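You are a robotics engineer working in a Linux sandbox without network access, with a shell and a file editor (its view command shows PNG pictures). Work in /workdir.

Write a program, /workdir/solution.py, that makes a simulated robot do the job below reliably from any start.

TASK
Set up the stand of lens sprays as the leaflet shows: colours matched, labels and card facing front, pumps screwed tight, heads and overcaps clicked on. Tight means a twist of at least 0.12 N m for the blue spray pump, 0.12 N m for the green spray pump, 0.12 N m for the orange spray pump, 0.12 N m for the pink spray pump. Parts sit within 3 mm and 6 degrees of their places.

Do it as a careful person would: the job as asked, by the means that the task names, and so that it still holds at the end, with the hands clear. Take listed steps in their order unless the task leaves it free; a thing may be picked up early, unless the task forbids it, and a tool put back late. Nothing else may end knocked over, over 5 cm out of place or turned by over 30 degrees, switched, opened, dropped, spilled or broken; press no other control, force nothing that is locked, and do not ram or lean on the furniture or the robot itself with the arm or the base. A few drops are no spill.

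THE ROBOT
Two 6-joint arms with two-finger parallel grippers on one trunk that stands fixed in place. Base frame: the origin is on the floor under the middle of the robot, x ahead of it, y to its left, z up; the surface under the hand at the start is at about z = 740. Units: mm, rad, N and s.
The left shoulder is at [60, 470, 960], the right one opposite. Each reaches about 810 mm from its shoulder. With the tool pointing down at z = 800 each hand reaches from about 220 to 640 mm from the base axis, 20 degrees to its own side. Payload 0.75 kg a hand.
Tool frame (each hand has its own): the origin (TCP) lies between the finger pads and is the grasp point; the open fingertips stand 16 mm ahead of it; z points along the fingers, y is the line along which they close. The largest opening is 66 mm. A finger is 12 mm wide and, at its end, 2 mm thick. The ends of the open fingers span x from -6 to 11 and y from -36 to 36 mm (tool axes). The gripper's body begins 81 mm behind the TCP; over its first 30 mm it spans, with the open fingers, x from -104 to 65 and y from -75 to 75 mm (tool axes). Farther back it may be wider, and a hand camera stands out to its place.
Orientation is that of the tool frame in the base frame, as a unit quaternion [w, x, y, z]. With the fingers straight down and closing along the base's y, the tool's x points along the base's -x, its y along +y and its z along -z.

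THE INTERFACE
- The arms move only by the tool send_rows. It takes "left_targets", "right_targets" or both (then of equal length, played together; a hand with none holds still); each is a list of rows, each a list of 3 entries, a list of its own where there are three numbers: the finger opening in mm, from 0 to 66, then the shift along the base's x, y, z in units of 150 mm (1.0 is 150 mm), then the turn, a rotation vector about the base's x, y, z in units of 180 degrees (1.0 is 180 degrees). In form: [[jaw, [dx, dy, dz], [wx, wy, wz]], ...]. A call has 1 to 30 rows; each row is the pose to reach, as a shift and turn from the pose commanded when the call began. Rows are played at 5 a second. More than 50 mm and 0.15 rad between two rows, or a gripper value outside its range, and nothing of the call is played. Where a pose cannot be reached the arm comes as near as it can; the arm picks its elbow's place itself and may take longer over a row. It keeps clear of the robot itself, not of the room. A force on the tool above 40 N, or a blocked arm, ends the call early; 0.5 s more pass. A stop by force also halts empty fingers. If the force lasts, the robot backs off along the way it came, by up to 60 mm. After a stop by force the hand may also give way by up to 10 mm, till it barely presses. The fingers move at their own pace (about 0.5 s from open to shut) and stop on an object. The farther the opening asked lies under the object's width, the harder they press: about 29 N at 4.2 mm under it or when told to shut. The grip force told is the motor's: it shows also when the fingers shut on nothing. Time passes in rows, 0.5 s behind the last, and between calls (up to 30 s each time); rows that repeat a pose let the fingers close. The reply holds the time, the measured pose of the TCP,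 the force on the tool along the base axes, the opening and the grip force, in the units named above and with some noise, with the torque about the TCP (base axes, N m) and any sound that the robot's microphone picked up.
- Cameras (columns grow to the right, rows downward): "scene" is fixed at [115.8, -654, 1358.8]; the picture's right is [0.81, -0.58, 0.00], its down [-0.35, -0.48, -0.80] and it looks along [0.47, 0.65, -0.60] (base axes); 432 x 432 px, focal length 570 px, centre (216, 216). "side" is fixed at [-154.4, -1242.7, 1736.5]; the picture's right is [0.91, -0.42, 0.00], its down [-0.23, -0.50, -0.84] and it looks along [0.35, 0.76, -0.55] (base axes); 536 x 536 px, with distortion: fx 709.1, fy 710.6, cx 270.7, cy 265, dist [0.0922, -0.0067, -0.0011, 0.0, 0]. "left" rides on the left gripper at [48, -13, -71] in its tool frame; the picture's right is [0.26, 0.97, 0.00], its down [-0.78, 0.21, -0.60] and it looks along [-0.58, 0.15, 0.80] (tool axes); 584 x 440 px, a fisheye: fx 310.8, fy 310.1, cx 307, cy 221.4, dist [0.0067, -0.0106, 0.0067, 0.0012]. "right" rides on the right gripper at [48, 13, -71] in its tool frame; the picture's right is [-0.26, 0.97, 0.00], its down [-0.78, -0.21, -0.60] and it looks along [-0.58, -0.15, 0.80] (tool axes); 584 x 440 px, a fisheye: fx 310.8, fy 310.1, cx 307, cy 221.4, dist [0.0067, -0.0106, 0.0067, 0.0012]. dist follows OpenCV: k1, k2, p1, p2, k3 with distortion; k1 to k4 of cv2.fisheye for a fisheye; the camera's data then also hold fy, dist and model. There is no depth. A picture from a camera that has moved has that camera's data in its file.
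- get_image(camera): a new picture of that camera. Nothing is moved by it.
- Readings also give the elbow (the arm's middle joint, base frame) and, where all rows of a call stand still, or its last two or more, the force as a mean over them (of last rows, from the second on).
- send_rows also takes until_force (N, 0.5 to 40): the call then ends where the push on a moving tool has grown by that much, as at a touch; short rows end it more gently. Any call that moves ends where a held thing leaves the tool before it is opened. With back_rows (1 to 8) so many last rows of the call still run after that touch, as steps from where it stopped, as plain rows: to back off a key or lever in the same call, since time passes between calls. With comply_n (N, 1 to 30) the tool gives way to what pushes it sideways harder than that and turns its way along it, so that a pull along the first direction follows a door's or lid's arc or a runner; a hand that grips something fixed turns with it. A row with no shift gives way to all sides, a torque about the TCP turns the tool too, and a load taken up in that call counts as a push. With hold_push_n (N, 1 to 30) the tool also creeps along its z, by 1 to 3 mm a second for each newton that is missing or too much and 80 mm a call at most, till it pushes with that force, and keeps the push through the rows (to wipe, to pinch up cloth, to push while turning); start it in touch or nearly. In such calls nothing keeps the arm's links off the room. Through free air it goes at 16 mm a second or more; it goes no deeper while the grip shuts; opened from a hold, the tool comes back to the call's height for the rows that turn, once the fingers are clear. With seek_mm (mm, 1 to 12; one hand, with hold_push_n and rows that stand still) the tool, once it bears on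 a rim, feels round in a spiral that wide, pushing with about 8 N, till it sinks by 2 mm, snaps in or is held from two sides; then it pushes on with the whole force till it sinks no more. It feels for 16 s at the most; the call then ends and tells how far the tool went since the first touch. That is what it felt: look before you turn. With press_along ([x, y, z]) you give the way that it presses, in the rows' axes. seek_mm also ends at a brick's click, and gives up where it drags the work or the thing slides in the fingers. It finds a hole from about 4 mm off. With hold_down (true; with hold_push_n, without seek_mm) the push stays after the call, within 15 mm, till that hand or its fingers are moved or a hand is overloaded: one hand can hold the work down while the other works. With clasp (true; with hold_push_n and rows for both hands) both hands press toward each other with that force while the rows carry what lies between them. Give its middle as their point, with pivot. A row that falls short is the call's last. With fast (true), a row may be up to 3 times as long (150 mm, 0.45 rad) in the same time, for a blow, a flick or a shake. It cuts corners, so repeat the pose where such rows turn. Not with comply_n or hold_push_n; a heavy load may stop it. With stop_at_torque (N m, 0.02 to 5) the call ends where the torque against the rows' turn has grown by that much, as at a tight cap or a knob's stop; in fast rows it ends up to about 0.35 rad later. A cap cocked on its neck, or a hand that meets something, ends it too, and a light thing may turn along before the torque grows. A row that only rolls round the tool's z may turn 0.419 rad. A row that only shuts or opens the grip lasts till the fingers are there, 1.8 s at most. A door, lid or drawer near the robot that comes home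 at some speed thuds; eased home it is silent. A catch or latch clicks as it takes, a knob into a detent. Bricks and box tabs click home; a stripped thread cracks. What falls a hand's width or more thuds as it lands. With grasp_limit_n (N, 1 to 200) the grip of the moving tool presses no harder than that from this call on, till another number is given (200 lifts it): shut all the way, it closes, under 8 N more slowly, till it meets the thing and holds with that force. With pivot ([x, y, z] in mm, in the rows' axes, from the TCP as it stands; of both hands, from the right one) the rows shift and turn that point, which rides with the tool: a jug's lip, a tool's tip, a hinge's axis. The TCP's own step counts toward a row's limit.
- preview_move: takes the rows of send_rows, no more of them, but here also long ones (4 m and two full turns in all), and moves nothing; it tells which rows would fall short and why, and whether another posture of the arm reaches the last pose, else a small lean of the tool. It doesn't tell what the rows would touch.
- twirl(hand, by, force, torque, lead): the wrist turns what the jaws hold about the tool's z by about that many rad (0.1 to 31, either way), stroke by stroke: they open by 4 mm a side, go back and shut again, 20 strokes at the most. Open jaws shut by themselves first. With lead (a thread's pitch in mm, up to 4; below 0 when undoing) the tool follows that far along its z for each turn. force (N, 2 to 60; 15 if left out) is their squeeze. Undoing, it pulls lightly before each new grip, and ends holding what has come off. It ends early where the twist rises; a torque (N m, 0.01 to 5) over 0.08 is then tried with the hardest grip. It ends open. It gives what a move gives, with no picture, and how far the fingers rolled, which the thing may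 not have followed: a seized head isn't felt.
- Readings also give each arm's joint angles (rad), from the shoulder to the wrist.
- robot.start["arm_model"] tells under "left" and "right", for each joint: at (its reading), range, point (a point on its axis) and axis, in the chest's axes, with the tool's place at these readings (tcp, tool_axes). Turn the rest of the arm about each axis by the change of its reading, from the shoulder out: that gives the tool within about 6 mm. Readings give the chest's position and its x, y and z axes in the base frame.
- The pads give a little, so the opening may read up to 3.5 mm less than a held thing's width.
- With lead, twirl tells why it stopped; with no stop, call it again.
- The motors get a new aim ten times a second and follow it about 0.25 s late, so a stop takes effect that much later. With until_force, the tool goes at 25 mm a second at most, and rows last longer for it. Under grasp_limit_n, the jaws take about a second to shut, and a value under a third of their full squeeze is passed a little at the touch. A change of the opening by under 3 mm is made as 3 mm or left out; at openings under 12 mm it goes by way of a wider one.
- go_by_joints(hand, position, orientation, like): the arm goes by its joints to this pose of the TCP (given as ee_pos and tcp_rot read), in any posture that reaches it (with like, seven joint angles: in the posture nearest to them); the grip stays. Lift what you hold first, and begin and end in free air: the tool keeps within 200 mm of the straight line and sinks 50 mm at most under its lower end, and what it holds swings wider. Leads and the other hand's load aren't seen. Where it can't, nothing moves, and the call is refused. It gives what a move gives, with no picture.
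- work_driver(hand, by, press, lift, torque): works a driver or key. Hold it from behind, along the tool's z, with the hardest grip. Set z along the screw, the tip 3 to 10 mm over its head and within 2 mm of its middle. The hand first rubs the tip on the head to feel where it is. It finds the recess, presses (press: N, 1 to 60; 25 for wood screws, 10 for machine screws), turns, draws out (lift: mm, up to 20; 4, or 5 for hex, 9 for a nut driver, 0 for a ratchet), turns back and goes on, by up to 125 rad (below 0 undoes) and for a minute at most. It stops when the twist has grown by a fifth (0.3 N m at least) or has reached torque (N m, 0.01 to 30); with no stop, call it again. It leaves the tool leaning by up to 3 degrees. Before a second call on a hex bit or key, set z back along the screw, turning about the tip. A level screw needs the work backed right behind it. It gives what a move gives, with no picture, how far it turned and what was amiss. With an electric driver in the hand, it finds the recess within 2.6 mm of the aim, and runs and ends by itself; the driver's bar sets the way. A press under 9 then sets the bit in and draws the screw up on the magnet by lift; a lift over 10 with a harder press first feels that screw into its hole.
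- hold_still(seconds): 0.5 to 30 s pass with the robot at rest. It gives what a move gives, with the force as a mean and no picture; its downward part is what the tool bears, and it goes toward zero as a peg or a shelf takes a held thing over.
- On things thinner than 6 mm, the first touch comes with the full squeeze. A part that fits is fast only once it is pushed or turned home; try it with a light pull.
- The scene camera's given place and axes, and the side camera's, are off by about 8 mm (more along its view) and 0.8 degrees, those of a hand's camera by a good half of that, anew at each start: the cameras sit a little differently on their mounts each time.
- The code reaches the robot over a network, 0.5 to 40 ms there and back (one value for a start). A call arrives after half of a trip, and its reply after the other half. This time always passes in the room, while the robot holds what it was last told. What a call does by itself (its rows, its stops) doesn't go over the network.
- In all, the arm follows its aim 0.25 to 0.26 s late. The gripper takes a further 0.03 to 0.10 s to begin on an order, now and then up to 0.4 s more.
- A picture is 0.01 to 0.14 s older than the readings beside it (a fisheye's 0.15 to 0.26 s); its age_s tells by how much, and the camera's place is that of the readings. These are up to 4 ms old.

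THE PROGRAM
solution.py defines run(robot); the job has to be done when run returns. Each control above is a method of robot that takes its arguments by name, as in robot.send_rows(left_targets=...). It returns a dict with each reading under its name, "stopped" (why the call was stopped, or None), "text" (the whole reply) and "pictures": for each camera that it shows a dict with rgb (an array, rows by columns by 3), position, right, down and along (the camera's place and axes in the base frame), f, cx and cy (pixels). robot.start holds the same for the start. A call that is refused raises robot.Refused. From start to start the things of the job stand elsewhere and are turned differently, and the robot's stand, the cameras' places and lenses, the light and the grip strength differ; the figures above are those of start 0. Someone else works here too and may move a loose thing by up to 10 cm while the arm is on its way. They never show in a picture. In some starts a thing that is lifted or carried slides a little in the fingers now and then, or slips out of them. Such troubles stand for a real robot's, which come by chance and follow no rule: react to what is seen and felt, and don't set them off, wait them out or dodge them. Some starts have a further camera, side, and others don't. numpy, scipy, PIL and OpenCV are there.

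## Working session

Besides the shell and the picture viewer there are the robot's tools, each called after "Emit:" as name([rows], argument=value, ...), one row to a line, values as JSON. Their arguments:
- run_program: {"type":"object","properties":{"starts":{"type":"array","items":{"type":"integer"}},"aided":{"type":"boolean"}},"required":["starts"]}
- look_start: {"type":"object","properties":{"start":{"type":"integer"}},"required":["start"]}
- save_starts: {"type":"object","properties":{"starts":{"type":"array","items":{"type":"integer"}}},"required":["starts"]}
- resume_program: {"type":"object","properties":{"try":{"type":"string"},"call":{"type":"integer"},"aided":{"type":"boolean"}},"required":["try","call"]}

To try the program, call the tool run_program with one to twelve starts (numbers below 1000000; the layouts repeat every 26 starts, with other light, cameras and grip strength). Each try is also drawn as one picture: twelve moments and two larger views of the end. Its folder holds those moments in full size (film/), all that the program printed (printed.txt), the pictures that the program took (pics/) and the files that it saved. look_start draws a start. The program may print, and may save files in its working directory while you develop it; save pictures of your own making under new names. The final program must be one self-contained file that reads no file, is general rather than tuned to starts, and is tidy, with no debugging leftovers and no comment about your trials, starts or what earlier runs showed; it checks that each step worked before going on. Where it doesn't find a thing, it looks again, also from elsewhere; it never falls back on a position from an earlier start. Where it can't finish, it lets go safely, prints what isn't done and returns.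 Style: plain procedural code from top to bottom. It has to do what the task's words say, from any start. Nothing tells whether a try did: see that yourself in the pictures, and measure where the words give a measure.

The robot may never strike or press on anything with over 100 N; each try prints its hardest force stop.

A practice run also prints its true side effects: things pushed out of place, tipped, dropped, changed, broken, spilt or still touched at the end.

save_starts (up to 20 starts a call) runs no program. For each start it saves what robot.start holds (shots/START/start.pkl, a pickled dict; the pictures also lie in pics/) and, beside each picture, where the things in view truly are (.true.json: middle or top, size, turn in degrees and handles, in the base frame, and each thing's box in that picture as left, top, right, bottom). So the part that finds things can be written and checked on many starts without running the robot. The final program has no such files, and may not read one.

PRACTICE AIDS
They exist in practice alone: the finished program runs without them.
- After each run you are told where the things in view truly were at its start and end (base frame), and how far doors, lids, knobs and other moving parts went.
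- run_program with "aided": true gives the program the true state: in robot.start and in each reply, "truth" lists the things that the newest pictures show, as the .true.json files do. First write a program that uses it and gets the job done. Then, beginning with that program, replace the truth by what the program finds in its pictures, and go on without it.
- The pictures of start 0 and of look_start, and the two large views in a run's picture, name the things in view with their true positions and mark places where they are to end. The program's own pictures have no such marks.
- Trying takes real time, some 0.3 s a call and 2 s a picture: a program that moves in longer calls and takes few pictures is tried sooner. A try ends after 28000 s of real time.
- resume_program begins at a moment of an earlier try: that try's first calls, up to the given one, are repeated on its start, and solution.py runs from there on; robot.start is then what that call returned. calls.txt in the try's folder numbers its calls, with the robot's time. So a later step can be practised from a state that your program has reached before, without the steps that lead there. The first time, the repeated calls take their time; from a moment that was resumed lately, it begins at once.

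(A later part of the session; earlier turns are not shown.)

Emit:
run_program(starts=[1,2,3,4,5,6,7,8,9,11,14,20], aided=true)

```text
start 1: the program ran to its end; ended at 1104 s after 938 calls; force stops 0; side effects: none; picture: runs/022_start1/film.png
truly, at the start (base frame, mm): blue atomiser bottle middle [379.0, -32.0, 786.0], turned 36.0 degrees; green atomiser bottle middle [542.0, 234.0, 786.0], turned 116.0 degrees; orange atomiser bottle middle [311.0, 5.0, 786.0], turned -18.0 degrees; pink atomiser bottle middle [642.0, 106.0, 777.0], turned 152.0 degrees; header card middle [590.0, 130.0, 835.0], turned -90.0 degrees; blue spray pump middle [588.0, -165.0, 795.0], turned -90.0 degrees; blue spray head middle [443.0, -285.0, 756.0], turned -90.0 degrees; blue overcap middle [385.0, -235.0, 760.0], turned 149.0 degrees; green spray pump middle [588.0, -285.0, 795.0], turned -90.0 degrees; green spray head middle [486.0, -295.0, 756.0], turned 112.0 degrees; green overcap middle [323.0, -220.0, 762.0], turned -90.0 degrees; orange spray pump middle [588.0, -105.0, 795.0], turned -90.0 degrees; orange spray head middle [443.0, -220.0, 756.0], turned -90.0 degrees; orange overcap middle [383.0, -285.0, 762.0], turned -90.0 degrees; pink spray pump middle [588.0, -225.0, 795.0], turned -90.0 degrees; pink spray head middle [503.0, -220.0, 756.0], turned -90.0 degrees
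truly, at the end (base frame, mm): blue atomiser bottle middle [379.0, -32.0, 786.0], turned 36.0 degrees; green atomiser bottle middle [542.0, 234.0, 786.0], turned 116.0 degrees; orange atomiser bottle middle [311.0, 5.0, 786.0], turned -18.0 degrees; pink atomiser bottle middle [460.0, -119.0, 796.0], turned -90.0 degrees; header card middle [505.0, -29.0, 844.0], turned -90.0 degrees; blue spray pump middle [589.0, -165.0, 795.0], turned -90.0 degrees; blue spray head middle [443.0, -285.0, 756.0], turned -90.0 degrees; blue overcap middle [386.0, -235.0, 760.0], turned 149.0 degrees; green spray pump middle [589.0, -285.0, 795.0], turned -90.0 degrees; green spray head middle [486.0, -295.0, 756.0], turned 112.0 degrees; green overcap middle [323.0, -220.0, 762.0], turned -90.0 degrees; orange spray pump middle [588.0, -105.0, 795.0], turned -90.0 degrees; orange spray head middle [443.0, -220.0, 756.0], turned -90.0 degrees; orange overcap middle [384.0, -285.0, 762.0], turned -90.0 degrees; pink spray pump middle [460.0, -119.0, 811.0], turned 27.0 degrees; pink spray head middle [460.0, -119.0, 851.0], turned -91.0 degrees
card: it does not go down the groove
card: it does not go down the groove
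card: it does not go down the groove
Not done: blue bottle, green bottle, orange bottle, blue pump, green pump, orange pump, blue head, green head, orange head, blue cap, green cap, orange cap

start 2: the program ran to its end; ended at 767 s after 628 calls; force stops 0; side effects: none; picture: runs/022_start2/film.png
truly, at the start (base frame, mm): blue atomiser bottle middle [365.0, 283.0, 786.0], turned 0.0 degrees; green atomiser bottle middle [292.0, 37.0, 786.0], turned -28.0 degrees; orange atomiser bottle middle [311.0, 121.0, 786.0], turned 6.0 degrees; pink atomiser bottle middle [482.0, 304.0, 786.0], turned 22.0 degrees; header card middle [590.0, 180.0, 835.0], turned -90.0 degrees; blue spray pump middle [588.0, -115.0, 795.0], turned -90.0 degrees; blue spray head middle [443.0, -235.0, 756.0], turned -90.0 degrees; blue overcap middle [383.0, -170.0, 762.0], turned -90.0 degrees; green spray pump middle [588.0, -235.0, 795.0], turned -90.0 degrees; green spray head middle [503.0, -235.0, 756.0], turned -90.0 degrees; green overcap middle [337.0, -186.0, 760.0], turned 117.0 degrees; orange spray pump middle [588.0, -55.0, 795.0], turned -90.0 degrees; orange spray head middle [458.0, -179.0, 756.0], turned 2.0 degrees; orange overcap middle [383.0, -235.0, 762.0], turned -90.0 degrees; pink spray pump middle [588.0, -175.0, 795.0], turned -90.0 degrees; pink spray head middle [503.0, -170.0, 756.0], turned -90.0 degrees
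truly, at the end (base frame, mm): blue atomiser bottle middle [365.0, 283.0, 786.0], turned 0.0 degrees; green atomiser bottle middle [292.0, 37.0, 786.0], turned -28.0 degrees; orange atomiser bottle middle [311.0, 121.0, 786.0], turned 6.0 degrees; pink atomiser bottle middle [461.0, -72.0, 796.0], turned -91.0 degrees; header card middle [588.0, 180.0, 835.0], turned -90.0 degrees; blue spray pump middle [588.0, -115.0, 795.0], turned -90.0 degrees; blue spray head middle [443.0, -235.0, 756.0], turned -90.0 degrees; blue overcap middle [383.0, -170.0, 762.0], turned -90.0 degrees; green spray pump middle [588.0, -235.0, 795.0], turned -90.0 degrees; green spray head middle [503.0, -235.0, 756.0], turned -90.0 degrees; green overcap middle [339.0, -185.0, 760.0], turned 27.0 degrees; orange spray pump middle [588.0, -55.0, 795.0], turned -90.0 degrees; orange spray head middle [458.0, -179.0, 756.0], turned 2.0 degrees; orange overcap middle [383.0, -235.0, 762.0], turned -90.0 degrees; pink spray pump middle [461.0, -72.0, 811.0], turned -107.0 degrees; pink spray head middle [503.0, -170.0, 756.0], turned -90.0 degrees
pink pump: it is not screwed home tight
pink pump: it is not screwed home tight
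pink pump: it is not screwed home tight
pink pump: it is not screwed home tight
enough

start 3: the program ran to its end; ended at 933 s after 565 calls; force stops 1, the hardest at 40 N; side effects: none; picture: runs/022_start3/film.png
truly, at the start (base frame, mm): blue atomiser bottle middle [361.0, 198.0, 786.0], turned 106.0 degrees; green atomiser bottle middle [435.0, 195.0, 786.0], turned -2.0 degrees; orange atomiser bottle middle [290.0, -2.0, 786.0], turned 96.0 degrees; pink atomiser bottle middle [641.0, 158.0, 777.0], turned 77.0 degrees; header card middle [590.0, 130.0, 835.0], turned -90.0 degrees; blue spray pump middle [588.0, -165.0, 795.0], turned -90.0 degrees; blue spray head middle [443.0, -285.0, 756.0], turned -90.0 degrees; blue overcap middle [383.0, -220.0, 762.0], turned -90.0 degrees; green spray pump middle [588.0, -285.0, 795.0], turned -90.0 degrees; green spray head middle [511.0, -272.0, 756.0], turned -154.0 degrees; green overcap middle [339.0, -215.0, 760.0], turned 101.0 degrees; orange spray pump middle [588.0, -105.0, 795.0], turned -90.0 degrees; orange spray head middle [443.0, -220.0, 756.0], turned -90.0 degrees; orange overcap middle [383.0, -285.0, 762.0], turned -90.0 degrees; pink spray pump middle [588.0, -225.0, 795.0], turned -90.0 degrees; pink spray head middle [503.0, -220.0, 756.0], turned -90.0 degrees
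truly, at the end (base frame, mm): blue atomiser bottle middle [361.0, 198.0, 786.0], turned 106.0 degrees; green atomiser bottle middle [435.0, 195.0, 786.0], turned -2.0 degrees; orange atomiser bottle middle [290.0, -2.0, 786.0], turned 96.0 degrees; pink atomiser bottle middle [347.0, -96.0, 786.0], turned -59.0 degrees; header card middle [598.0, 132.0, 843.0], turned -90.0 degrees; blue spray pump middle [588.0, -165.0, 795.0], turned -90.0 degrees; blue spray head middle [443.0, -285.0, 756.0], turned -90.0 degrees; blue overcap middle [383.0, -220.0, 762.0], turned -90.0 degrees; green spray pump middle [588.0, -285.0, 795.0], turned -90.0 degrees; green spray head middle [511.0, -272.0, 756.0], turned -154.0 degrees; green overcap middle [338.0, -215.0, 760.0], turned -169.0 degrees; orange spray pump middle [588.0, -105.0, 795.0], turned -90.0 degrees; orange spray head middle [443.0, -220.0, 756.0], turned -90.0 degrees; orange overcap middle [383.0, -285.0, 762.0], turned -90.0 degrees; pink spray pump middle [347.0, -96.0, 812.0], turned 29.0 degrees; pink spray head middle [503.0, -220.0, 756.0], turned -90.0 degrees
pink pump: the left arm finds no clear way
while freeing the hands: go_by_joints was refused: it found no way there; nothing moved
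pink pump: the right arm was stopped: out of reach
pink pump: the pink pump is not found
pink pump: the pink pump is not found
enough

start 4: the program ran to its end; ended at 321 s after 199 calls; force stops 0; side effects: none; picture: runs/022_start4/film.png
truly, at the start (base frame, mm): blue atomiser bottle middle [288.0, 264.0, 786.0], turned -132.0 degrees; green atomiser bottle middle [310.0, 110.0, 786.0], turned -25.0 degrees; orange atomiser bottle middle [363.0, 18.0, 786.0], turned 39.0 degrees; pink atomiser bottle middle [377.0, 82.0, 786.0], turned 62.0 degrees; header card middle [590.0, 230.0, 835.0], turned -90.0 degrees; blue spray pump middle [588.0, -65.0, 795.0], turned -90.0 degrees; blue spray head middle [443.0, -185.0, 756.0], turned -90.0 degrees; blue overcap middle [383.0, -120.0, 762.0], turned -90.0 degrees; green spray pump middle [588.0, -185.0, 795.0], turned -90.0 degrees; green spray head middle [503.0, -185.0, 756.0], turned -90.0 degrees; green overcap middle [323.0, -120.0, 762.0], turned -90.0 degrees; orange spray pump middle [588.0, -5.0, 795.0], turned -90.0 degrees; orange spray head middle [443.0, -120.0, 756.0], turned -90.0 degrees; orange overcap middle [380.0, -202.0, 760.0], turned -152.0 degrees; pink spray pump middle [588.0, -125.0, 795.0], turned -90.0 degrees; pink spray head middle [503.0, -120.0, 756.0], turned -90.0 degrees
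truly, at the end (base frame, mm): blue atomiser bottle middle [288.0, 264.0, 786.0], turned -132.0 degrees; green atomiser bottle middle [310.0, 110.0, 786.0], turned -25.0 degrees; orange atomiser bottle middle [460.0, 40.0, 796.0], turned -90.0 degrees; pink atomiser bottle middle [376.0, 81.0, 786.0], turned 62.0 degrees; header card middle [590.0, 230.0, 835.0], turned -90.0 degrees; blue spray pump middle [588.0, -65.0, 795.0], turned -90.0 degrees; blue spray head middle [443.0, -185.0, 756.0], turned -90.0 degrees; blue overcap middle [383.0, -120.0, 762.0], turned -90.0 degrees; green spray pump middle [588.0, -185.0, 795.0], turned -90.0 degrees; green spray head middle [503.0, -185.0, 756.0], turned -90.0 degrees; green overcap middle [323.0, -120.0, 762.0], turned -90.0 degrees; orange spray pump middle [346.0, 118.0, 761.0], turned -17.0 degrees; orange spray head middle [443.0, -120.0, 756.0], turned -90.0 degrees; orange overcap middle [379.0, -200.0, 760.0], turned 118.0 degrees; pink spray pump middle [588.0, -125.0, 795.0], turned -90.0 degrees; pink spray head middle [503.0, -120.0, 756.0], turned -90.0 degrees
orange pump: the orange bottle is not where it was
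orange pump: no way is found to move the orange pump
orange pump: the orange pump is not where it was
orange pump: the orange pump is not where it was
enough

start 5: the program ran to its end; ended at 135 s after 86 calls; force stops 0; side effects: sp bottle orange is still touched; picture: runs/022_start5/film.png
truly, at the start (base frame, mm): blue atomiser bottle middle [418.0, 253.0, 786.0], turned -27.0 degrees; green atomiser bottle middle [342.0, 254.0, 786.0], turned -2.0 degrees; orange atomiser bottle middle [281.0, 231.0, 786.0], turned 18.0 degrees; pink atomiser bottle middle [325.0, 67.0, 786.0], turned 112.0 degrees; header card middle [590.0, 130.0, 835.0], turned -90.0 degrees; blue spray pump middle [588.0, -165.0, 795.0], turned -90.0 degrees; blue spray head middle [443.0, -285.0, 756.0], turned -90.0 degrees; blue overcap middle [383.0, -220.0, 762.0], turned -90.0 degrees; green spray pump middle [588.0, -285.0, 795.0], turned -90.0 degrees; green spray head middle [503.0, -285.0, 756.0], turned -90.0 degrees; green overcap middle [304.0, -214.0, 760.0], turned 75.0 degrees; orange spray pump middle [588.0, -105.0, 795.0], turned -90.0 degrees; orange spray head middle [443.0, -220.0, 756.0], turned -90.0 degrees; orange overcap middle [383.0, -285.0, 762.0], turned -90.0 degrees; pink spray pump middle [588.0, -225.0, 795.0], turned -90.0 degrees; pink spray head middle [503.0, -220.0, 756.0], turned -90.0 degrees
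truly, at the end (base frame, mm): blue atomiser bottle middle [418.0, 253.0, 786.0], turned -27.0 degrees; green atomiser bottle middle [342.0, 254.0, 786.0], turned -2.0 degrees; orange atomiser bottle middle [461.0, -67.0, 879.0], turned -91.0 degrees; pink atomiser bottle middle [325.0, 67.0, 786.0], turned 113.0 degrees; header card middle [590.0, 130.0, 835.0], turned -90.0 degrees; blue spray pump middle [588.0, -165.0, 795.0], turned -90.0 degrees; blue spray head middle [443.0, -285.0, 756.0], turned -90.0 degrees; blue overcap middle [383.0, -220.0, 762.0], turned -90.0 degrees; green spray pump middle [588.0, -285.0, 795.0], turned -90.0 degrees; green spray head middle [503.0, -285.0, 756.0], turned -90.0 degrees; green overcap middle [306.0, -215.0, 760.0], turned -15.0 degrees; orange spray pump middle [588.0, -105.0, 795.0], turned -90.0 degrees; orange spray head middle [443.0, -220.0, 756.0], turned -90.0 degrees; orange overcap middle [383.0, -285.0, 762.0], turned -90.0 degrees; pink spray pump middle [588.0, -225.0, 795.0], turned -90.0 degrees; pink spray head middle [503.0, -220.0, 756.0], turned -90.0 degrees
orange bottle: the left arm cannot reach along its way
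while freeing the hands: the left arm cannot reach along its way
while freeing the hands: the left arm cannot reach along its way
while freeing the hands: the left arm cannot reach along its way
orange bottle: no way is found to move the orange bottle
while freeing the hands: the left arm cannot reach along its way
while freeing the hands: the left arm cannot reach along its way
while freeing the hands: the left arm cannot reach along its way
orange bottle: no way is found to move the orange bottle
while freeing the hands: the left arm cannot reach along its way
while freeing the hands: the left arm cannot reach along its way
while freeing the hands: the left arm cannot reach along its way
orange bottle: no way is found to move the orange bottle
enough

start 6: the program ran to its end; ended at 903 s after 719 calls; force stops 0; side effects: none; picture: runs/022_start6/film.png
truly, at the start (base frame, mm): blue atomiser bottle middle [420.0, -92.0, 786.0], turned -8.0 degrees; green atomiser bottle middle [473.0, -8.0, 786.0], turned -103.0 degrees; orange atomiser bottle middle [606.0, 230.0, 786.0], turned 61.0 degrees; pink atomiser bottle middle [511.0, 246.0, 786.0], turned -59.0 degrees; header card middle [690.0, 130.0, 835.0], turned -90.0 degrees; blue spray pump middle [688.0, -165.0, 795.0], turned -90.0 degrees; blue spray head middle [549.0, -298.0, 756.0], turned 155.0 degrees; blue overcap middle [481.0, -237.0, 760.0], turned -4.0 degrees; green spray pump middle [688.0, -285.0, 795.0], turned -90.0 degrees; green spray head middle [603.0, -285.0, 756.0], turned -90.0 degrees; green overcap middle [435.0, -232.0, 760.0], turned -156.0 degrees; orange spray pump middle [688.0, -105.0, 795.0], turned -90.0 degrees; orange spray head middle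 [543.0, -220.0, 756.0], turned -90.0 degrees; orange overcap middle [483.0, -285.0, 762.0], turned -90.0 degrees; pink spray pump middle [688.0, -225.0, 795.0], turned -90.0 degrees; pink spray head middle [603.0, -220.0, 756.0], turned -90.0 degrees
truly, at the end (base frame, mm): blue atomiser bottle middle [420.0, -92.0, 786.0], turned -8.0 degrees; green atomiser bottle middle [473.0, -8.0, 786.0], turned -103.0 degrees; orange atomiser bottle middle [606.0, 230.0, 786.0], turned 61.0 degrees; pink atomiser bottle middle [564.0, -118.0, 796.0], turned -91.0 degrees; header card middle [689.0, 130.0, 835.0], turned -90.0 degrees; blue spray pump middle [688.0, -165.0, 795.0], turned -90.0 degrees; blue spray head middle [549.0, -298.0, 756.0], turned 155.0 degrees; blue overcap middle [481.0, -238.0, 760.0], turned -94.0 degrees; green spray pump middle [688.0, -285.0, 795.0], turned -90.0 degrees; green spray head middle [603.0, -285.0, 756.0], turned -90.0 degrees; green overcap middle [435.0, -230.0, 760.0], turned 114.0 degrees; orange spray pump middle [688.0, -105.0, 795.0], turned -90.0 degrees; orange spray head middle [543.0, -220.0, 756.0], turned -90.0 degrees; orange overcap middle [483.0, -285.0, 762.0], turned -90.0 degrees; pink spray pump middle [564.0, -118.0, 811.0], turned -106.0 degrees; pink spray head middle [603.0, -220.0, 756.0], turned -90.0 degrees
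pink bottle: the left arm finds no clear way
pink bottle: the left arm finds no clear way
pink pump: it is not screwed home tight
pink pump: it is not screwed home tight
enough

start 7: the program ran to its end; ended at 358 s after 236 calls; force stops 1, the hardest at 40 N; side effects: sp bottle orange is still touched; sp header is still touched; picture: runs/022_start7/film.png
truly, at the start (base frame, mm): blue atomiser bottle middle [389.0, -44.0, 786.0], turned 58.0 degrees; green atomiser bottle middle [707.0, 187.0, 777.0], turned 95.0 degrees; orange atomiser bottle middle [330.0, 87.0, 786.0], turned 115.0 degrees; pink atomiser bottle middle [420.0, 28.0, 786.0], turned 162.0 degrees; header card middle [640.0, 180.0, 835.0], turned -90.0 degrees; blue spray pump middle [638.0, -115.0, 795.0], turned -90.0 degrees; blue spray head middle [493.0, -235.0, 756.0], turned -90.0 degrees; blue overcap middle [433.0, -170.0, 762.0], turned -90.0 degrees; green spray pump middle [638.0, -235.0, 795.0], turned -90.0 degrees; green spray head middle [553.0, -235.0, 756.0], turned -90.0 degrees; green overcap middle [373.0, -170.0, 762.0], turned -90.0 degrees; orange spray pump middle [638.0, -55.0, 795.0], turned -90.0 degrees; orange spray head middle [493.0, -170.0, 756.0], turned -90.0 degrees; orange overcap middle [439.0, -248.0, 760.0], turned -171.0 degrees; pink spray pump middle [638.0, -175.0, 795.0], turned -90.0 degrees; pink spray head middle [553.0, -170.0, 756.0], turned -90.0 degrees
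truly, at the end (base frame, mm): blue atomiser bottle middle [330.0, -87.0, 786.0], turned 67.0 degrees; green atomiser bottle middle [300.0, 144.0, 786.0], turned -52.0 degrees; orange atomiser bottle middle [120.0, 9.0, 175.0], turned 82.0 degrees; pink atomiser bottle middle [350.0, -11.0, 786.0], turned 170.0 degrees; header card middle [557.0, 43.0, 883.0], turned -92.0 degrees; blue spray pump middle [586.0, -121.0, 795.0], turned -82.0 degrees; blue spray head middle [460.0, -261.0, 756.0], turned -82.0 degrees; blue overcap middle [391.0, -205.0, 762.0], turned -82.0 degrees; green spray pump middle [603.0, -240.0, 795.0], turned -82.0 degrees; green spray head middle [519.0, -252.0, 756.0], turned -82.0 degrees; green overcap middle [332.0, -214.0, 762.0], turned -82.0 degrees; orange spray pump middle [578.0, -62.0, 795.0], turned -82.0 degrees; orange spray head middle [451.0, -197.0, 756.0], turned -82.0 degrees; orange overcap middle [409.0, -284.0, 760.0], turned -72.0 degrees; pink spray pump middle [595.0, -181.0, 795.0], turned -82.0 degrees; pink spray head middle [510.0, -188.0, 756.0], turned -82.0 degrees
card: the left arm cannot reach along its way
card: the left arm was stopped: stopped in row 8 (left hand): the force on the tool passed its limit at 40 N (the readings are from after the stop); the commanded pose is now the measured one
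card: the card is not where it was
card: it is not seen over the groove
enough

start 8: the program ran to its end; ended at 789 s after 623 calls; force stops 0; side effects: none; picture: runs/022_start8/film.png
truly, at the start (base frame, mm): blue atomiser bottle middle [501.0, 273.0, 786.0], turned -47.0 degrees; green atomiser bottle middle [342.0, 10.0, 786.0], turned 56.0 degrees; orange atomiser bottle middle [313.0, -102.0, 786.0], turned -5.0 degrees; pink atomiser bottle middle [372.0, 205.0, 786.0], turned -30.0 degrees; header card middle [590.0, 180.0, 835.0], turned -90.0 degrees; blue spray pump middle [588.0, -115.0, 795.0], turned -90.0 degrees; blue spray head middle [443.0, -235.0, 756.0], turned -90.0 degrees; blue overcap middle [396.0, -166.0, 760.0], turned -163.0 degrees; green spray pump middle [588.0, -235.0, 795.0], turned -90.0 degrees; green spray head middle [503.0, -235.0, 756.0], turned -90.0 degrees; green overcap middle [329.0, -180.0, 760.0], turned 147.0 degrees; orange spray pump middle [588.0, -55.0, 795.0], turned -90.0 degrees; orange spray head middle [443.0, -170.0, 756.0], turned -90.0 degrees; orange overcap middle [383.0, -235.0, 762.0], turned -90.0 degrees; pink spray pump middle [588.0, -175.0, 795.0], turned -90.0 degrees; pink spray head middle [503.0, -170.0, 756.0], turned -90.0 degrees
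truly, at the end (base frame, mm): blue atomiser bottle middle [466.0, 108.0, 796.0], turned -92.0 degrees; green atomiser bottle middle [342.0, 10.0, 786.0], turned 55.0 degrees; orange atomiser bottle middle [313.0, -102.0, 786.0], turned -5.0 degrees; pink atomiser bottle middle [372.0, 205.0, 786.0], turned -30.0 degrees; header card middle [589.0, 180.0, 835.0], turned -90.0 degrees; blue spray pump middle [466.0, 108.0, 811.0], turned -31.0 degrees; blue spray head middle [443.0, -235.0, 756.0], turned -90.0 degrees; blue overcap middle [397.0, -168.0, 760.0], turned -72.0 degrees; green spray pump middle [588.0, -235.0, 795.0], turned -91.0 degrees; green spray head middle [503.0, -235.0, 756.0], turned -90.0 degrees; green overcap middle [328.0, -182.0, 760.0], turned -123.0 degrees; orange spray pump middle [588.0, -55.0, 795.0], turned -90.0 degrees; orange spray head middle [443.0, -170.0, 756.0], turned -90.0 degrees; orange overcap middle [383.0, -235.0, 762.0], turned -90.0 degrees; pink spray pump middle [588.0, -175.0, 795.0], turned -90.0 degrees; pink spray head middle [503.0, -170.0, 756.0], turned -90.0 degrees
blue pump: it is not screwed home tight
blue pump: it is not screwed home tight
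blue pump: neither hand can turn it
blue pump: the blue pump is not found
enough

start 9: the program ran to its end; ended at 913 s after 833 calls; force stops 0; side effects: none; picture: runs/022_start9/film.png
truly, at the start (base frame, mm): blue atomiser bottle middle [306.0, 208.0, 786.0], turned 49.0 degrees; green atomiser bottle middle [391.0, 139.0, 786.0], turned -100.0 degrees; orange atomiser bottle middle [371.0, 7.0, 786.0], turned -70.0 degrees; pink atomiser bottle middle [316.0, 298.0, 786.0], turned 157.0 degrees; header card middle [590.0, 180.0, 835.0], turned -90.0 degrees; blue spray pump middle [588.0, -115.0, 795.0], turned -90.0 degrees; blue spray head middle [429.0, -244.0, 756.0], turned 168.0 degrees; blue overcap middle [383.0, -170.0, 762.0], turned -90.0 degrees; green spray pump middle [588.0, -235.0, 795.0], turned -90.0 degrees; green spray head middle [503.0, -235.0, 756.0], turned -90.0 degrees; green overcap middle [323.0, -189.0, 760.0], turned 2.0 degrees; orange spray pump middle [588.0, -55.0, 795.0], turned -90.0 degrees; orange spray head middle [443.0, -170.0, 756.0], turned -90.0 degrees; orange overcap middle [366.0, -246.0, 760.0], turned -120.0 degrees; pink spray pump middle [588.0, -175.0, 795.0], turned -90.0 degrees; pink spray head middle [503.0, -170.0, 756.0], turned -90.0 degrees
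truly, at the end (base frame, mm): blue atomiser bottle middle [306.0, 208.0, 786.0], turned 49.0 degrees; green atomiser bottle middle [468.0, 46.0, 796.0], turned -93.0 degrees; orange atomiser bottle middle [371.0, 7.0, 786.0], turned -70.0 degrees; pink atomiser bottle middle [316.0, 298.0, 786.0], turned 157.0 degrees; header card middle [588.0, 180.0, 835.0], turned -90.0 degrees; blue spray pump middle [588.0, -115.0, 795.0], turned -90.0 degrees; blue spray head middle [429.0, -244.0, 756.0], turned 168.0 degrees; blue overcap middle [383.0, -170.0, 762.0], turned -90.0 degrees; green spray pump middle [468.0, 46.0, 811.0], turned -18.0 degrees; green spray head middle [503.0, -235.0, 756.0], turned -90.0 degrees; green overcap middle [323.0, -191.0, 760.0], turned -89.0 degrees; orange spray pump middle [588.0, -55.0, 795.0], turned -90.0 degrees; orange spray head middle [443.0, -170.0, 756.0], turned -90.0 degrees; orange overcap middle [368.0, -247.0, 760.0], turned -30.0 degrees; pink spray pump middle [588.0, -175.0, 795.0], turned -90.0 degrees; pink spray head middle [503.0, -170.0, 756.0], turned -90.0 degrees
green pump: it is not screwed home tight
green pump: it is not screwed home tight
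green pump: it is not screwed home tight
green pump: it is not screwed home tight
enough

start 11: the program ran to its end; ended at 913 s after 684 calls; force stops 9, the hardest at 53 N; side effects: sp pump pink is still touched; sp head pink is still touched; picture: runs/022_start11/film.png
truly, at the start (base frame, mm): blue atomiser bottle middle [294.0, 121.0, 786.0], turned -160.0 degrees; green atomiser bottle middle [461.0, 290.0, 786.0], turned -91.0 degrees; orange atomiser bottle middle [388.0, 23.0, 786.0], turned 94.0 degrees; pink atomiser bottle middle [683.0, 174.0, 777.0], turned 164.0 degrees; header card middle [590.0, 230.0, 835.0], turned -90.0 degrees; blue spray pump middle [588.0, -65.0, 795.0], turned -90.0 degrees; blue spray head middle [443.0, -185.0, 756.0], turned -90.0 degrees; blue overcap middle [383.0, -120.0, 762.0], turned -90.0 degrees; green spray pump middle [588.0, -185.0, 795.0], turned -90.0 degrees; green spray head middle [503.0, -185.0, 756.0], turned -90.0 degrees; green overcap middle [323.0, -120.0, 762.0], turned -90.0 degrees; orange spray pump middle [588.0, -5.0, 795.0], turned -90.0 degrees; orange spray head middle [443.0, -120.0, 756.0], turned -90.0 degrees; orange overcap middle [383.0, -185.0, 762.0], turned -90.0 degrees; pink spray pump middle [588.0, -125.0, 795.0], turned -90.0 degrees; pink spray head middle [503.0, -120.0, 756.0], turned -90.0 degrees
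truly, at the end (base frame, mm): blue atomiser bottle middle [294.0, 121.0, 786.0], turned -160.0 degrees; green atomiser bottle middle [461.0, 290.0, 786.0], turned -91.0 degrees; orange atomiser bottle middle [388.0, 23.0, 786.0], turned 95.0 degrees; pink atomiser bottle middle [321.0, -11.0, 786.0], turned -123.0 degrees; header card middle [594.0, 229.0, 843.0], turned -90.0 degrees; blue spray pump middle [588.0, -65.0, 795.0], turned -90.0 degrees; blue spray head middle [443.0, -185.0, 756.0], turned -90.0 degrees; blue overcap middle [383.0, -120.0, 762.0], turned -90.0 degrees; green spray pump middle [588.0, -185.0, 795.0], turned -90.0 degrees; green spray head middle [503.0, -185.0, 756.0], turned -90.0 degrees; green overcap middle [323.0, -120.0, 762.0], turned -90.0 degrees; orange spray pump middle [588.0, -5.0, 795.0], turned -90.0 degrees; orange spray head middle [443.0, -120.0, 756.0], turned -90.0 degrees; orange overcap middle [383.0, -185.0, 762.0], turned -90.0 degrees; pink spray pump middle [321.0, -11.0, 801.0], turned -145.0 degrees; pink spray head middle [321.0, -11.0, 841.0], turned -121.0 degrees
pink head: the pink pump is not where it was
while freeing the hands: the right arm was stopped: stopped in row 5 (right hand): the force on the tool passed its limit at 42 N (the readings are from after the stop); the commanded pose is now the measured one
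while freeing the hands: the right arm was stopped: stopped in row 4 (right hand): the force on the tool passed its limit at 44 N (the readings are from after the stop); the commanded pose is now the measured one
while freeing the hands: the right arm was stopped: stopped in row 4 (right hand): the force on the tool passed its limit at 50 N (the readings are from after the stop); the commanded pose is now the measured one
pink head: no way is found to move the pink head
while freeing the hands: the right arm was stopped: stopped in row 4 (right hand): the force on the tool passed its limit at 42 N (the readings are from after the stop); the commanded pose is now the measured one
while freeing the hands: the right arm was stopped: stopped in row 4 (right hand): the force on the tool passed its limit at 53 N (the readings are from after the stop); the commanded pose is now the measured one
while freeing the hands: the right arm was stopped: stopped in row 4 (right hand): the force on the tool passed its limit at 52 N (the readings are from after the stop); the commanded pose is now the measured one
pink head: no way is found to move the pink head
while freeing the hands: the right arm was stopped: stopped in row 4 (right hand): the force on the tool passed its limit at 48 N (the readings are from after the stop); the commanded pose is now the measured one
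while freeing the hands: the right arm was stopped: stopped in row 4 (right hand): the force on the tool passed its limit at 49 N (the readings are from after the stop); the commanded pose is now the measured one
while freeing the hands: the right arm was stopped: stopped in row 4 (right hand): the force on the tool passed its limit at 52 N (the readings are from after the stop); the commanded pose is now the measured one
pink head: no way is found to move the pink head
enough

start 14: the program ran to its end; ended at 849 s after 615 calls; force stops 0; side effects: none; picture: runs/022_start14/film.png
truly, at the start (base frame, mm): blue atomiser bottle middle [462.0, 157.0, 786.0], turned 57.0 degrees; green atomiser bottle middle [600.0, 256.0, 786.0], turned 157.0 degrees; orange atomiser bottle middle [551.0, 188.0, 786.0], turned 159.0 degrees; pink atomiser bottle middle [402.0, 26.0, 786.0], turned -95.0 degrees; header card middle [690.0, 130.0, 835.0], turned -90.0 degrees; blue spray pump middle [688.0, -165.0, 795.0], turned -90.0 degrees; blue spray head middle [551.0, -275.0, 756.0], turned -91.0 degrees; blue overcap middle [483.0, -220.0, 762.0], turned -90.0 degrees; green spray pump middle [688.0, -285.0, 795.0], turned -90.0 degrees; green spray head middle [618.0, -265.0, 756.0], turned -144.0 degrees; green overcap middle [423.0, -220.0, 762.0], turned -90.0 degrees; orange spray pump middle [688.0, -105.0, 795.0], turned -90.0 degrees; orange spray head middle [556.0, -209.0, 756.0], turned -135.0 degrees; orange overcap middle [483.0, -285.0, 762.0], turned -90.0 degrees; pink spray pump middle [688.0, -225.0, 795.0], turned -90.0 degrees; pink spray head middle [603.0, -220.0, 756.0], turned -90.0 degrees
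truly, at the end (base frame, mm): blue atomiser bottle middle [560.0, 59.0, 796.0], turned -90.0 degrees; green atomiser bottle middle [600.0, 256.0, 786.0], turned 157.0 degrees; orange atomiser bottle middle [551.0, 188.0, 786.0], turned 159.0 degrees; pink atomiser bottle middle [402.0, 26.0, 786.0], turned -95.0 degrees; header card middle [688.0, 130.0, 835.0], turned -90.0 degrees; blue spray pump middle [61.0, 163.0, 58.0], turned 46.0 degrees; blue spray head middle [551.0, -275.0, 756.0], turned -91.0 degrees; blue overcap middle [483.0, -220.0, 762.0], turned -90.0 degrees; green spray pump middle [688.0, -285.0, 795.0], turned -90.0 degrees; green spray head middle [618.0, -265.0, 756.0], turned -144.0 degrees; green overcap middle [423.0, -220.0, 762.0], turned -90.0 degrees; orange spray pump middle [688.0, -105.0, 795.0], turned -90.0 degrees; orange spray head middle [556.0, -209.0, 756.0], turned -135.0 degrees; orange overcap middle [483.0, -285.0, 762.0], turned -90.0 degrees; pink spray pump middle [688.0, -225.0, 795.0], turned -90.0 degrees; pink spray head middle [603.0, -220.0, 756.0], turned -90.0 degrees
blue pump: the blue pump does not go into its place
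blue pump: the blue pump is not found
blue pump: the blue pump is not found
blue pump: the blue pump is not found
enough

start 20: the program ran to its end; ended at 1061 s after 845 calls; force stops 0; side effects: none; picture: runs/022_start20/film.png
truly, at the start (base frame, mm): blue atomiser bottle middle [432.0, 167.0, 786.0], turned 65.0 degrees; green atomiser bottle middle [727.0, 229.0, 777.0], turned -177.0 degrees; orange atomiser bottle middle [416.0, 302.0, 786.0], turned -84.0 degrees; pink atomiser bottle middle [443.0, 358.0, 786.0], turned -29.0 degrees; header card middle [640.0, 230.0, 835.0], turned -90.0 degrees; blue spray pump middle [638.0, -65.0, 795.0], turned -90.0 degrees; blue spray head middle [493.0, -185.0, 756.0], turned -90.0 degrees; blue overcap middle [433.0, -120.0, 762.0], turned -90.0 degrees; green spray pump middle [638.0, -185.0, 795.0], turned -90.0 degrees; green spray head middle [553.0, -185.0, 756.0], turned -90.0 degrees; green overcap middle [373.0, -120.0, 762.0], turned -90.0 degrees; orange spray pump middle [638.0, -5.0, 795.0], turned -90.0 degrees; orange spray head middle [493.0, -120.0, 756.0], turned -90.0 degrees; orange overcap middle [423.0, -175.0, 760.0], turned 163.0 degrees; pink spray pump middle [638.0, -125.0, 795.0], turned -90.0 degrees; pink spray head middle [536.0, -100.0, 756.0], turned -158.0 degrees
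truly, at the end (base frame, mm): blue atomiser bottle middle [432.0, 167.0, 786.0], turned 65.0 degrees; green atomiser bottle middle [509.0, 100.0, 796.0], turned -92.0 degrees; orange atomiser bottle middle [416.0, 302.0, 786.0], turned -84.0 degrees; pink atomiser bottle middle [443.0, 358.0, 786.0], turned -29.0 degrees; header card middle [643.0, 228.0, 843.0], turned -90.0 degrees; blue spray pump middle [638.0, -65.0, 795.0], turned -90.0 degrees; blue spray head middle [493.0, -185.0, 756.0], turned -90.0 degrees; blue overcap middle [433.0, -120.0, 762.0], turned -90.0 degrees; green spray pump middle [509.0, 100.0, 811.0], turned -22.0 degrees; green spray head middle [553.0, -185.0, 756.0], turned -90.0 degrees; green overcap middle [373.0, -120.0, 762.0], turned -90.0 degrees; orange spray pump middle [638.0, -5.0, 795.0], turned -90.0 degrees; orange spray head middle [493.0, -120.0, 756.0], turned -90.0 degrees; orange overcap middle [424.0, -173.0, 760.0], turned 73.0 degrees; pink spray pump middle [638.0, -125.0, 795.0], turned -90.0 degrees; pink spray head middle [536.0, -100.0, 756.0], turned -158.0 degrees
green bottle: the left arm finds no clear way
while freeing the hands: the left arm finds no clear way
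while freeing the hands: the left arm finds no clear way
green pump: it is not screwed home tight
green pump: it is not screwed home tight
green pump: it is not screwed home tight
enough
```

```bash
cd /workdir && ls runs/022_start1 && for s in 2 6 8 9 20 1; do echo == $s; grep -E "RESULT|>>>>|ARC|MARK" runs/022_start$s/log.txt; done; grep -E "STROKE" runs/022_start2/log.txt | head -16
```

```text
calls.txt
film
film.png
log.txt
marks.pkl
pics
printed.txt
solution.py
steers.pkl
texts.pkl
v0000.pkl
v0200.pkl
views.pkl
== 2
  22 MARK bottle_pink 48
  40 RESULT pink bottle [ 1.03  0.67 -0.7 ] 0.7
  40 MARK pump_pink 127
  70 RESULT pink pump [0.8  0.42 1.52] 2.81
  70 MARK screw_pink 254
  70 ARC right 9 105.0 65.0
  86 RESULT pink pump [0.65 1.14 6.83] 1.57
>>>> pink pump: it is not screwed home tight
  87 MARK screw_pink 474
  87 ARC right 9 105.0 65.0
  94 RESULT pink pump [0.7  0.86 7.51] 0.13
>>>> pink pump: it is not screwed home tight
  95 MARK screw_pink 523
  95 ARC right 9 105.0 65.0
 102 RESULT pink pump [0.9  0.53 8.75] 1.45
>>>> pink pump: it is not screwed home tight
 102 MARK pump_pink 573
 103 MARK screw_pink 575
 103 ARC right 9 105.0 65.0
 110 RESULT pink pump [0.81 1.09 8.58] 1.37
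>>>> pink pump: it is not screwed home tight
>>>> enough
 110 MARK end 628
== 6
  22 MARK bottle_pink 48
>>>> pink bottle: the left arm finds no clear way
>>>> pink bottle: the left arm finds no clear way
  78 RESULT pink bottle [-1.31  0.9  -0.11] -0.08
  78 MARK pump_pink 331
 102 RESULT pink pump [ 0.88  0.11 -0.91] -0.84
 102 MARK screw_pink 444
 102 ARC right 9 90.0 55.0
 117 RESULT pink pump [0.17 0.31 5.69] -0.13
>>>> pink pump: it is not screwed home tight
 118 MARK screw_pink 660
 118 ARC right 9 90.0 55.0
 125 RESULT pink pump [0.18 1.35 5.23] -1.15
>>>> pink pump: it is not screwed home tight
>>>> enough
 125 MARK end 719
== 8
  22 MARK bottle_blue 48
  38 RESULT blue bottle [-0.91 -0.89 -0.2 ] -0.52
  38 MARK pump_blue 120
  70 RESULT blue pump [0.87 1.12 1.48] -0.25
  70 MARK screw_blue 288
  70 ARC left 9 45.0 65.0
  86 RESULT blue pump [0.47 0.89 7.6 ] 0.21
>>>> blue pump: it is not screwed home tight
  87 MARK screw_blue 527
  87 ARC left 9 30.0 65.0
  94 RESULT blue pump [0.33 0.08 3.53] -0.41
>>>> blue pump: it is not screwed home tight
  95 MARK screw_blue 589
>>>> blue pump: neither hand can turn it
  95 MARK pump_blue 589
>>>> blue pump: the blue pump is not found
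>>>> enough
 107 MARK end 623
== 9
  22 MARK bottle_green 48
  48 RESULT green bottle [ 1.59  0.04 -0.91] 0.49
  48 MARK pump_green 162
  98 RESULT green pump [ 1.02  0.88 -0.94] 0.3
  98 MARK screw_green 437
  98 ARC left 9 15.0 65.0
 114 RESULT green pump [0.35 0.07 6.18] -0.66
>>>> green pump: it is not screwed home tight
 115 MARK screw_green 680
 115 ARC left 9 15.0 65.0
 122 RESULT green pump [ 0.01 -0.02  7.03] 0.43
>>>> green pump: it is not screwed home tight
 123 MARK screw_green 730
 123 ARC left 9 15.0 65.0
 130 RESULT green pump [-0.51 -0.32  8.35] -0.1
>>>> green pump: it is not screwed home tight
 130 MARK pump_green 780
 131 MARK screw_green 782
 131 ARC left 9 15.0 65.0
 138 RESULT green pump [-0.85 -0.45  9.21] 1.17
>>>> green pump: it is not screwed home tight
>>>> enough
 138 MARK end 833
== 20
  24 MARK bottle_green 53
  27 MARK card_left 73
  30 MARK card_right 97
>>>> green bottle: the left arm finds no clear way
>>>> while freeing the hands: the left arm finds no clear way
>>>> while freeing the hands: the left arm finds no clear way
  49 MARK brought 202
  52 MARK card_left 218
  54 MARK card_over 225
  66 MARK returned 253
  89 RESULT green bottle [0.68 1.15 0.72] 0.11
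  89 MARK pump_green 357
 117 RESULT green pump [1.26 1.76 1.38] 1.0
 117 MARK screw_green 520
 117 ARC left 9 15.0 65.0
 133 RESULT green pump [1.36 2.   7.35] 0.13
>>>> green pump: it is not screwed home tight
 134 MARK screw_green 734
 134 ARC left 9 15.0 65.0
 141 RESULT green pump [1.02 1.93 7.99] -1.12
>>>> green pump: it is not screwed home tight
 142 MARK screw_green 791
 142 ARC left 9 15.0 65.0
 149 RESULT green pump [0.71 1.84 8.63] -0.34
>>>> green pump: it is not screwed home tight
>>>> enough
 149 MARK end 845
== 1
  25 MARK bottle_pink 56
  28 MARK card_left 77
  31 MARK card_right 101
  41 MARK brought 150
  44 MARK card_left 167
  46 MARK card_over 174
  60 MARK returned 205
  74 RESULT pink bottle [-0.79  0.88 -1.12] -0.37
  74 MARK pump_pink 269
  94 RESULT pink pump [ 0.32  1.3  -0.32] 1.76
  94 MARK screw_pink 376
  94 ARC right 9 135.0 65.0
 110 RESULT pink pump [-0.68  1.55  2.14] -0.18
 110 MARK head_pink 609
 114 MARK held_pink_head 629
 128 RESULT pink head [2.17 0.41 0.18] 0.47
 128 MARK cap_pink 678
 132 MARK held_pink_cap 697
 144 RESULT pink cap [-0.72 -0.15  0.63] 0.38
 144 MARK card 738
 147 MARK card_left 759
 149 MARK card_over 768
>>>> card: it does not go down the groove
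 162 MARK card_over 807
>>>> card: it does not go down the groove
 180 MARK card_over 855
>>>> card: it does not go down the groove
 197 MARK card_over 902
>>>> Not done: blue bottle, green bottle, orange bottle, blue pump, green pump, orange pump, blue head, green head, orange head, blue cap, green cap, orange cap
 212 MARK end 938
  74 STROKE 0.33 14.0 [ 0.05  0.07 -0.04  0.01 -0.01 -0.01  0.02  0.02] 69.12
  75 STROKE 0.67 14.0 [ 0.05  0.04 -0.05  0.04  0.03  0.01 -0.02  0.02] 68.92
  76 STROKE 1.0 14.0 [ 0.06  0.05 -0.03  0.02  0.03  0.02  0.02  0.03] 68.87
  77 STROKE 1.33 14.0 [ 0.09 -0.01 -0.04  0.    0.09  0.02  0.05  0.03] 68.82
  78 STROKE 1.67 14.0 [ 0.    0.04 -0.07  0.    0.03  0.01  0.01  0.07] 68.72
  79 STROKE 2.0 14.0 [ 0.    0.05  0.    0.05 -0.01  0.03  0.03  0.02] 68.81
  80 STROKE 2.33 14.0 [-0.02 -0.01 -0.04  0.    0.04  0.   -0.01  0.  ] 68.76
  81 STROKE 2.67 14.0 [ 0.07  0.02 -0.06  0.02  0.02  0.    0.    0.06] 68.59
  82 STROKE 3.0 14.0 [0.03 0.08 0.   0.04 0.05 0.   0.02 0.2 ] 68.45
  83 STROKE 3.12 14.0 [0.14 0.18 0.07] 68.47
  84 STROKE 3.25 20.0 [0.26 0.24 0.23] 68.57
  91 STROKE 0.12 14.0 [0.23 0.12 0.16] 68.84
  92 STROKE 0.25 20.0 [0.26 0.22 0.27] 68.95
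  99 STROKE 0.12 14.0 [0.19 0.2  0.16] 69.91
 100 STROKE 0.25 20.0 [0.26 0.26 0.17] 69.9
 107 STROKE 0.12 14.0 [0.16 0.16 0.14] 70.43
```

```bash
cd /workdir && ls -l --time-style=full-iso runs/022_start{1,2,5,4}/log.txt runs/022_start1/solution.py solution.py | cut -c30-; grep -n "MARK\|RESULT\|>>>>\|PLAN" runs/022_start3/log.txt | cut -c1-220; sed -n '/MARK returned/,/MARK pump_pink/p' runs/022_start3/log.txt | cut -c1-200
```

```text
26 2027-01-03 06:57:49.409825453 +0000 runs/022_start1/log.txt
84 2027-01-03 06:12:31.431030250 +0000 runs/022_start1/solution.py
86 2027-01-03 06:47:02.001479517 +0000 runs/022_start2/log.txt
26 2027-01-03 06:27:20.297060515 +0000 runs/022_start4/log.txt
53 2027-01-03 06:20:24.855267339 +0000 runs/022_start5/log.txt
84 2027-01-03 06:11:33.061274874 +0000 solution.py
7:  27 MARK bottle_pink 64
8:  27 PLAN card ([('left', (3), [([-84.0, 40.0], '', 2.7), ([-90.0, 40.0], '', 0.2)])], (4))
21:  30 MARK card_left 86
22:  30 PLAN card ([('right', (3), [([89.0, 60.0], '', 3.0), ([90.0, 60.0], '', 2.0)])], (0))
28:  33 MARK card_right 113
35:  38 PLAN pink bottle ([('left', (33.5), [([-13.0, 55.0], '', 0.1), ([-90.0, 55.0], '', 0.0)])], (0))
54:  44 MARK brought 173
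55:  44 PLAN card ([('left', (3), [([-90.0, 40.0], '', 3.2), ([-90.0, 45.0], '', 2.4)])], (0))
61:  47 MARK card_left 190
64:  49 MARK card_over 196
91:  62 MARK returned 225
97:  66 PLAN pink bottle ([('right', (33.5), [([-180.0, 60.0], '', 0.0), ([90.0, 60.0], '', 0.0)])], (0))
132:  80 RESULT pink bottle [ 0.19 -1.   -0.42] 0.58
133:  80 MARK pump_pink 305
134:  80 PLAN pink pump ([('right', (25), [([-15.0, 55.0], '', 1.4), ([90.0, 55.0], '', 1.1)])], (0))
216:>>>> pink pump: the left arm finds no clear way
220:>>>> while freeing the hands: go_by_joints was refused: it found no way there; nothing moved
262:>>>> pink pump: the right arm was stopped: out of reach
300:>>>> pink pump: the pink pump is not found
302: 126 MARK pump_pink 527
327:>>>> pink pump: the pink pump is not found
329:>>>> enough
330: 139 MARK end 564
  62 MARK returned 225
  63 inspect pink bottle [342.01 -98.22 784.95] [1. 0. 0.] 1.0 [-1. -0. -0.] ((0.0), (0.0))
  64 inspect pink bottle [341.25 -98.1  782.93] [-0.  1.  0.] 1.0 [-0.  1.  0.] ((0.0), (0.0))
  65 inspect pink bottle [341.26 -97.95 782.75] [0. 1. 0.] 1.0 [-0. -1. -0.] ((0.0), (0.0))
  66 inspect pink bottle [341.22 -98.09 782.38] [-0.  1.  0.] 1.0 None ((2.7), (0.0))
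  66 rest fit pink bottle 0.59 [ 0.02 -0.01 -0.06] -0.01
  66 PLAN pink bottle ([('right', (33.5), [([-180.0, 60.0], '', 0.0), ([90.0, 60.0], '', 0.0)])], (0))
  67 rest fit pink bottle 0.44 [ 1.17 -1.65  1.4 ] -0.19
  68 rest fit pink bottle 0.54 [-0.1  -0.01 -1.27] -0.05
  69 rest fit pink bottle 0.54 [-0.15  0.07  0.54] 0.0
  69     desc (1.3)4.0/3.5 (1.3)0.0/1.4 (1.2)0.0/0.8 (1.2)0.0/0.4 (1.1)0.0/-0.4 [-0.57  0.31] 0.8 
  69 width 33.1 18.4
  69    lift [-1.68 -2.49  1.77] [-0.75  0.54  0.14]
  69    lift [-0.81 -1.15  6.49] [-0.38  0.13  0.21]
  69    lift [-0.75 -0.5  11.7 ] [-0.21  0.03  0.31]
  69    lift [ 0.5   0.81 18.63] [ 0.05 -0.32  0.16]
  69    lift [ 0.54  0.46 24.14] [ 0.12 -0.37  0.17]
  69    lift [-1.86 -0.34 30.12] [-0.04  0.4  -0.  ]
  69    lift [-0.61 -0.42 35.75] [ 0.01  0.4  -0.02]
  70 held fit pink bottle [0.55 0.45] [-1.15 -0.21  0.5 ] [ 0.12 -1.04 -0.23]
  71 held fit pink bottle [0.57] [ 0.28  0.09 -0.68] [0.29 0.29 0.19]
  71 rest fit stand 0.52 [-0.21  0.93  1.11] -0.25
  72 WATCHED True
  73 held fit pink bottle [0.52 0.42] [0.15 0.1  0.21] [-0.1  -0.11  0.  ]
  73 rest fit stand 0.59 [-0.59 -1.02 -0.79] 0.45
  74 rest fit stand 0.6 [2.18 0.27 0.23] -0.16
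  74   side 0.6 [-0.76  0.62 -0.31] angle 76.43 depth 0.71 rest 0.16
  74     desc (1.3)4.0/1.9 (1.5)4.0/3.8 (1.8)4.0/3.4 (0.9)4.0/3.6 (1.9)0.0/1.0 (0.8)0.0/-0.2 (1.0)0.0/0.1 [0.21 0.29] 23.1 
  75 held fit pink bottle [0.55 0.45] [-0.2  -0.01 -0.32] [-0.17  0.09 -0.1 ]
  75 rest fit stand 0.52 [-0.13 -0.81  1.09] -0.33
  76 rest fit stand 0.58 [ 2.35  1.05 -0.82] 0.16
  76   side 0.58 [-0.71 -0.42  0.14] angle 73.21 depth -0.29 rest 0.55
  76   MISS pink bottle [0.74 0.4 ] 23.12 [-0.31  0.6   0.21]
  76     desc (0.8)0.0/0.5 (1.0)0.0/1.2 (3.2)0.0/-0.4 (1.6)0.0/-0.0 (0.1)4.0/-0.2 (1.4)0.0/2.2 (1.0)0.0/0.3 (0.8)0.0/0.0 (0.7)4.0/1.9 (1.2)4.0/4.4 (1.1)4.0/2.8 (1.0)4.0/2.8 (1.1)4.0/4.9 (1.8)4.0/3.8 (
  77 held fit pink bottle [0.5  0.41] [ 0.78 -0.08 -0.34] [-0.19  0.94 -0.3 ]
  77 rest fit stand 0.47 [ 0.14  0.76 -0.44] 0.52
  78 rest fit stand 0.55 [ 2.62  0.5  -0.49] -0.3
  78   side 0.55 [-0.28  0.7   0.16] angle 69.18 depth 0.48 rest -0.35
  78   DOWN pink bottle [ 0.61 -0.32 -1.59] [-3.6, -4.0, 13.4]
  80 rest fit stand 0.62 [ 0.9  -0.3   0.18] -0.41
  80 rest fit pink bottle 0.61 [-0.68 -0.59  0.7 ] 0.58
  80 RESULT pink bottle [ 0.19 -1.   -0.42] 0.58
  80 MARK pump_pink 305
```

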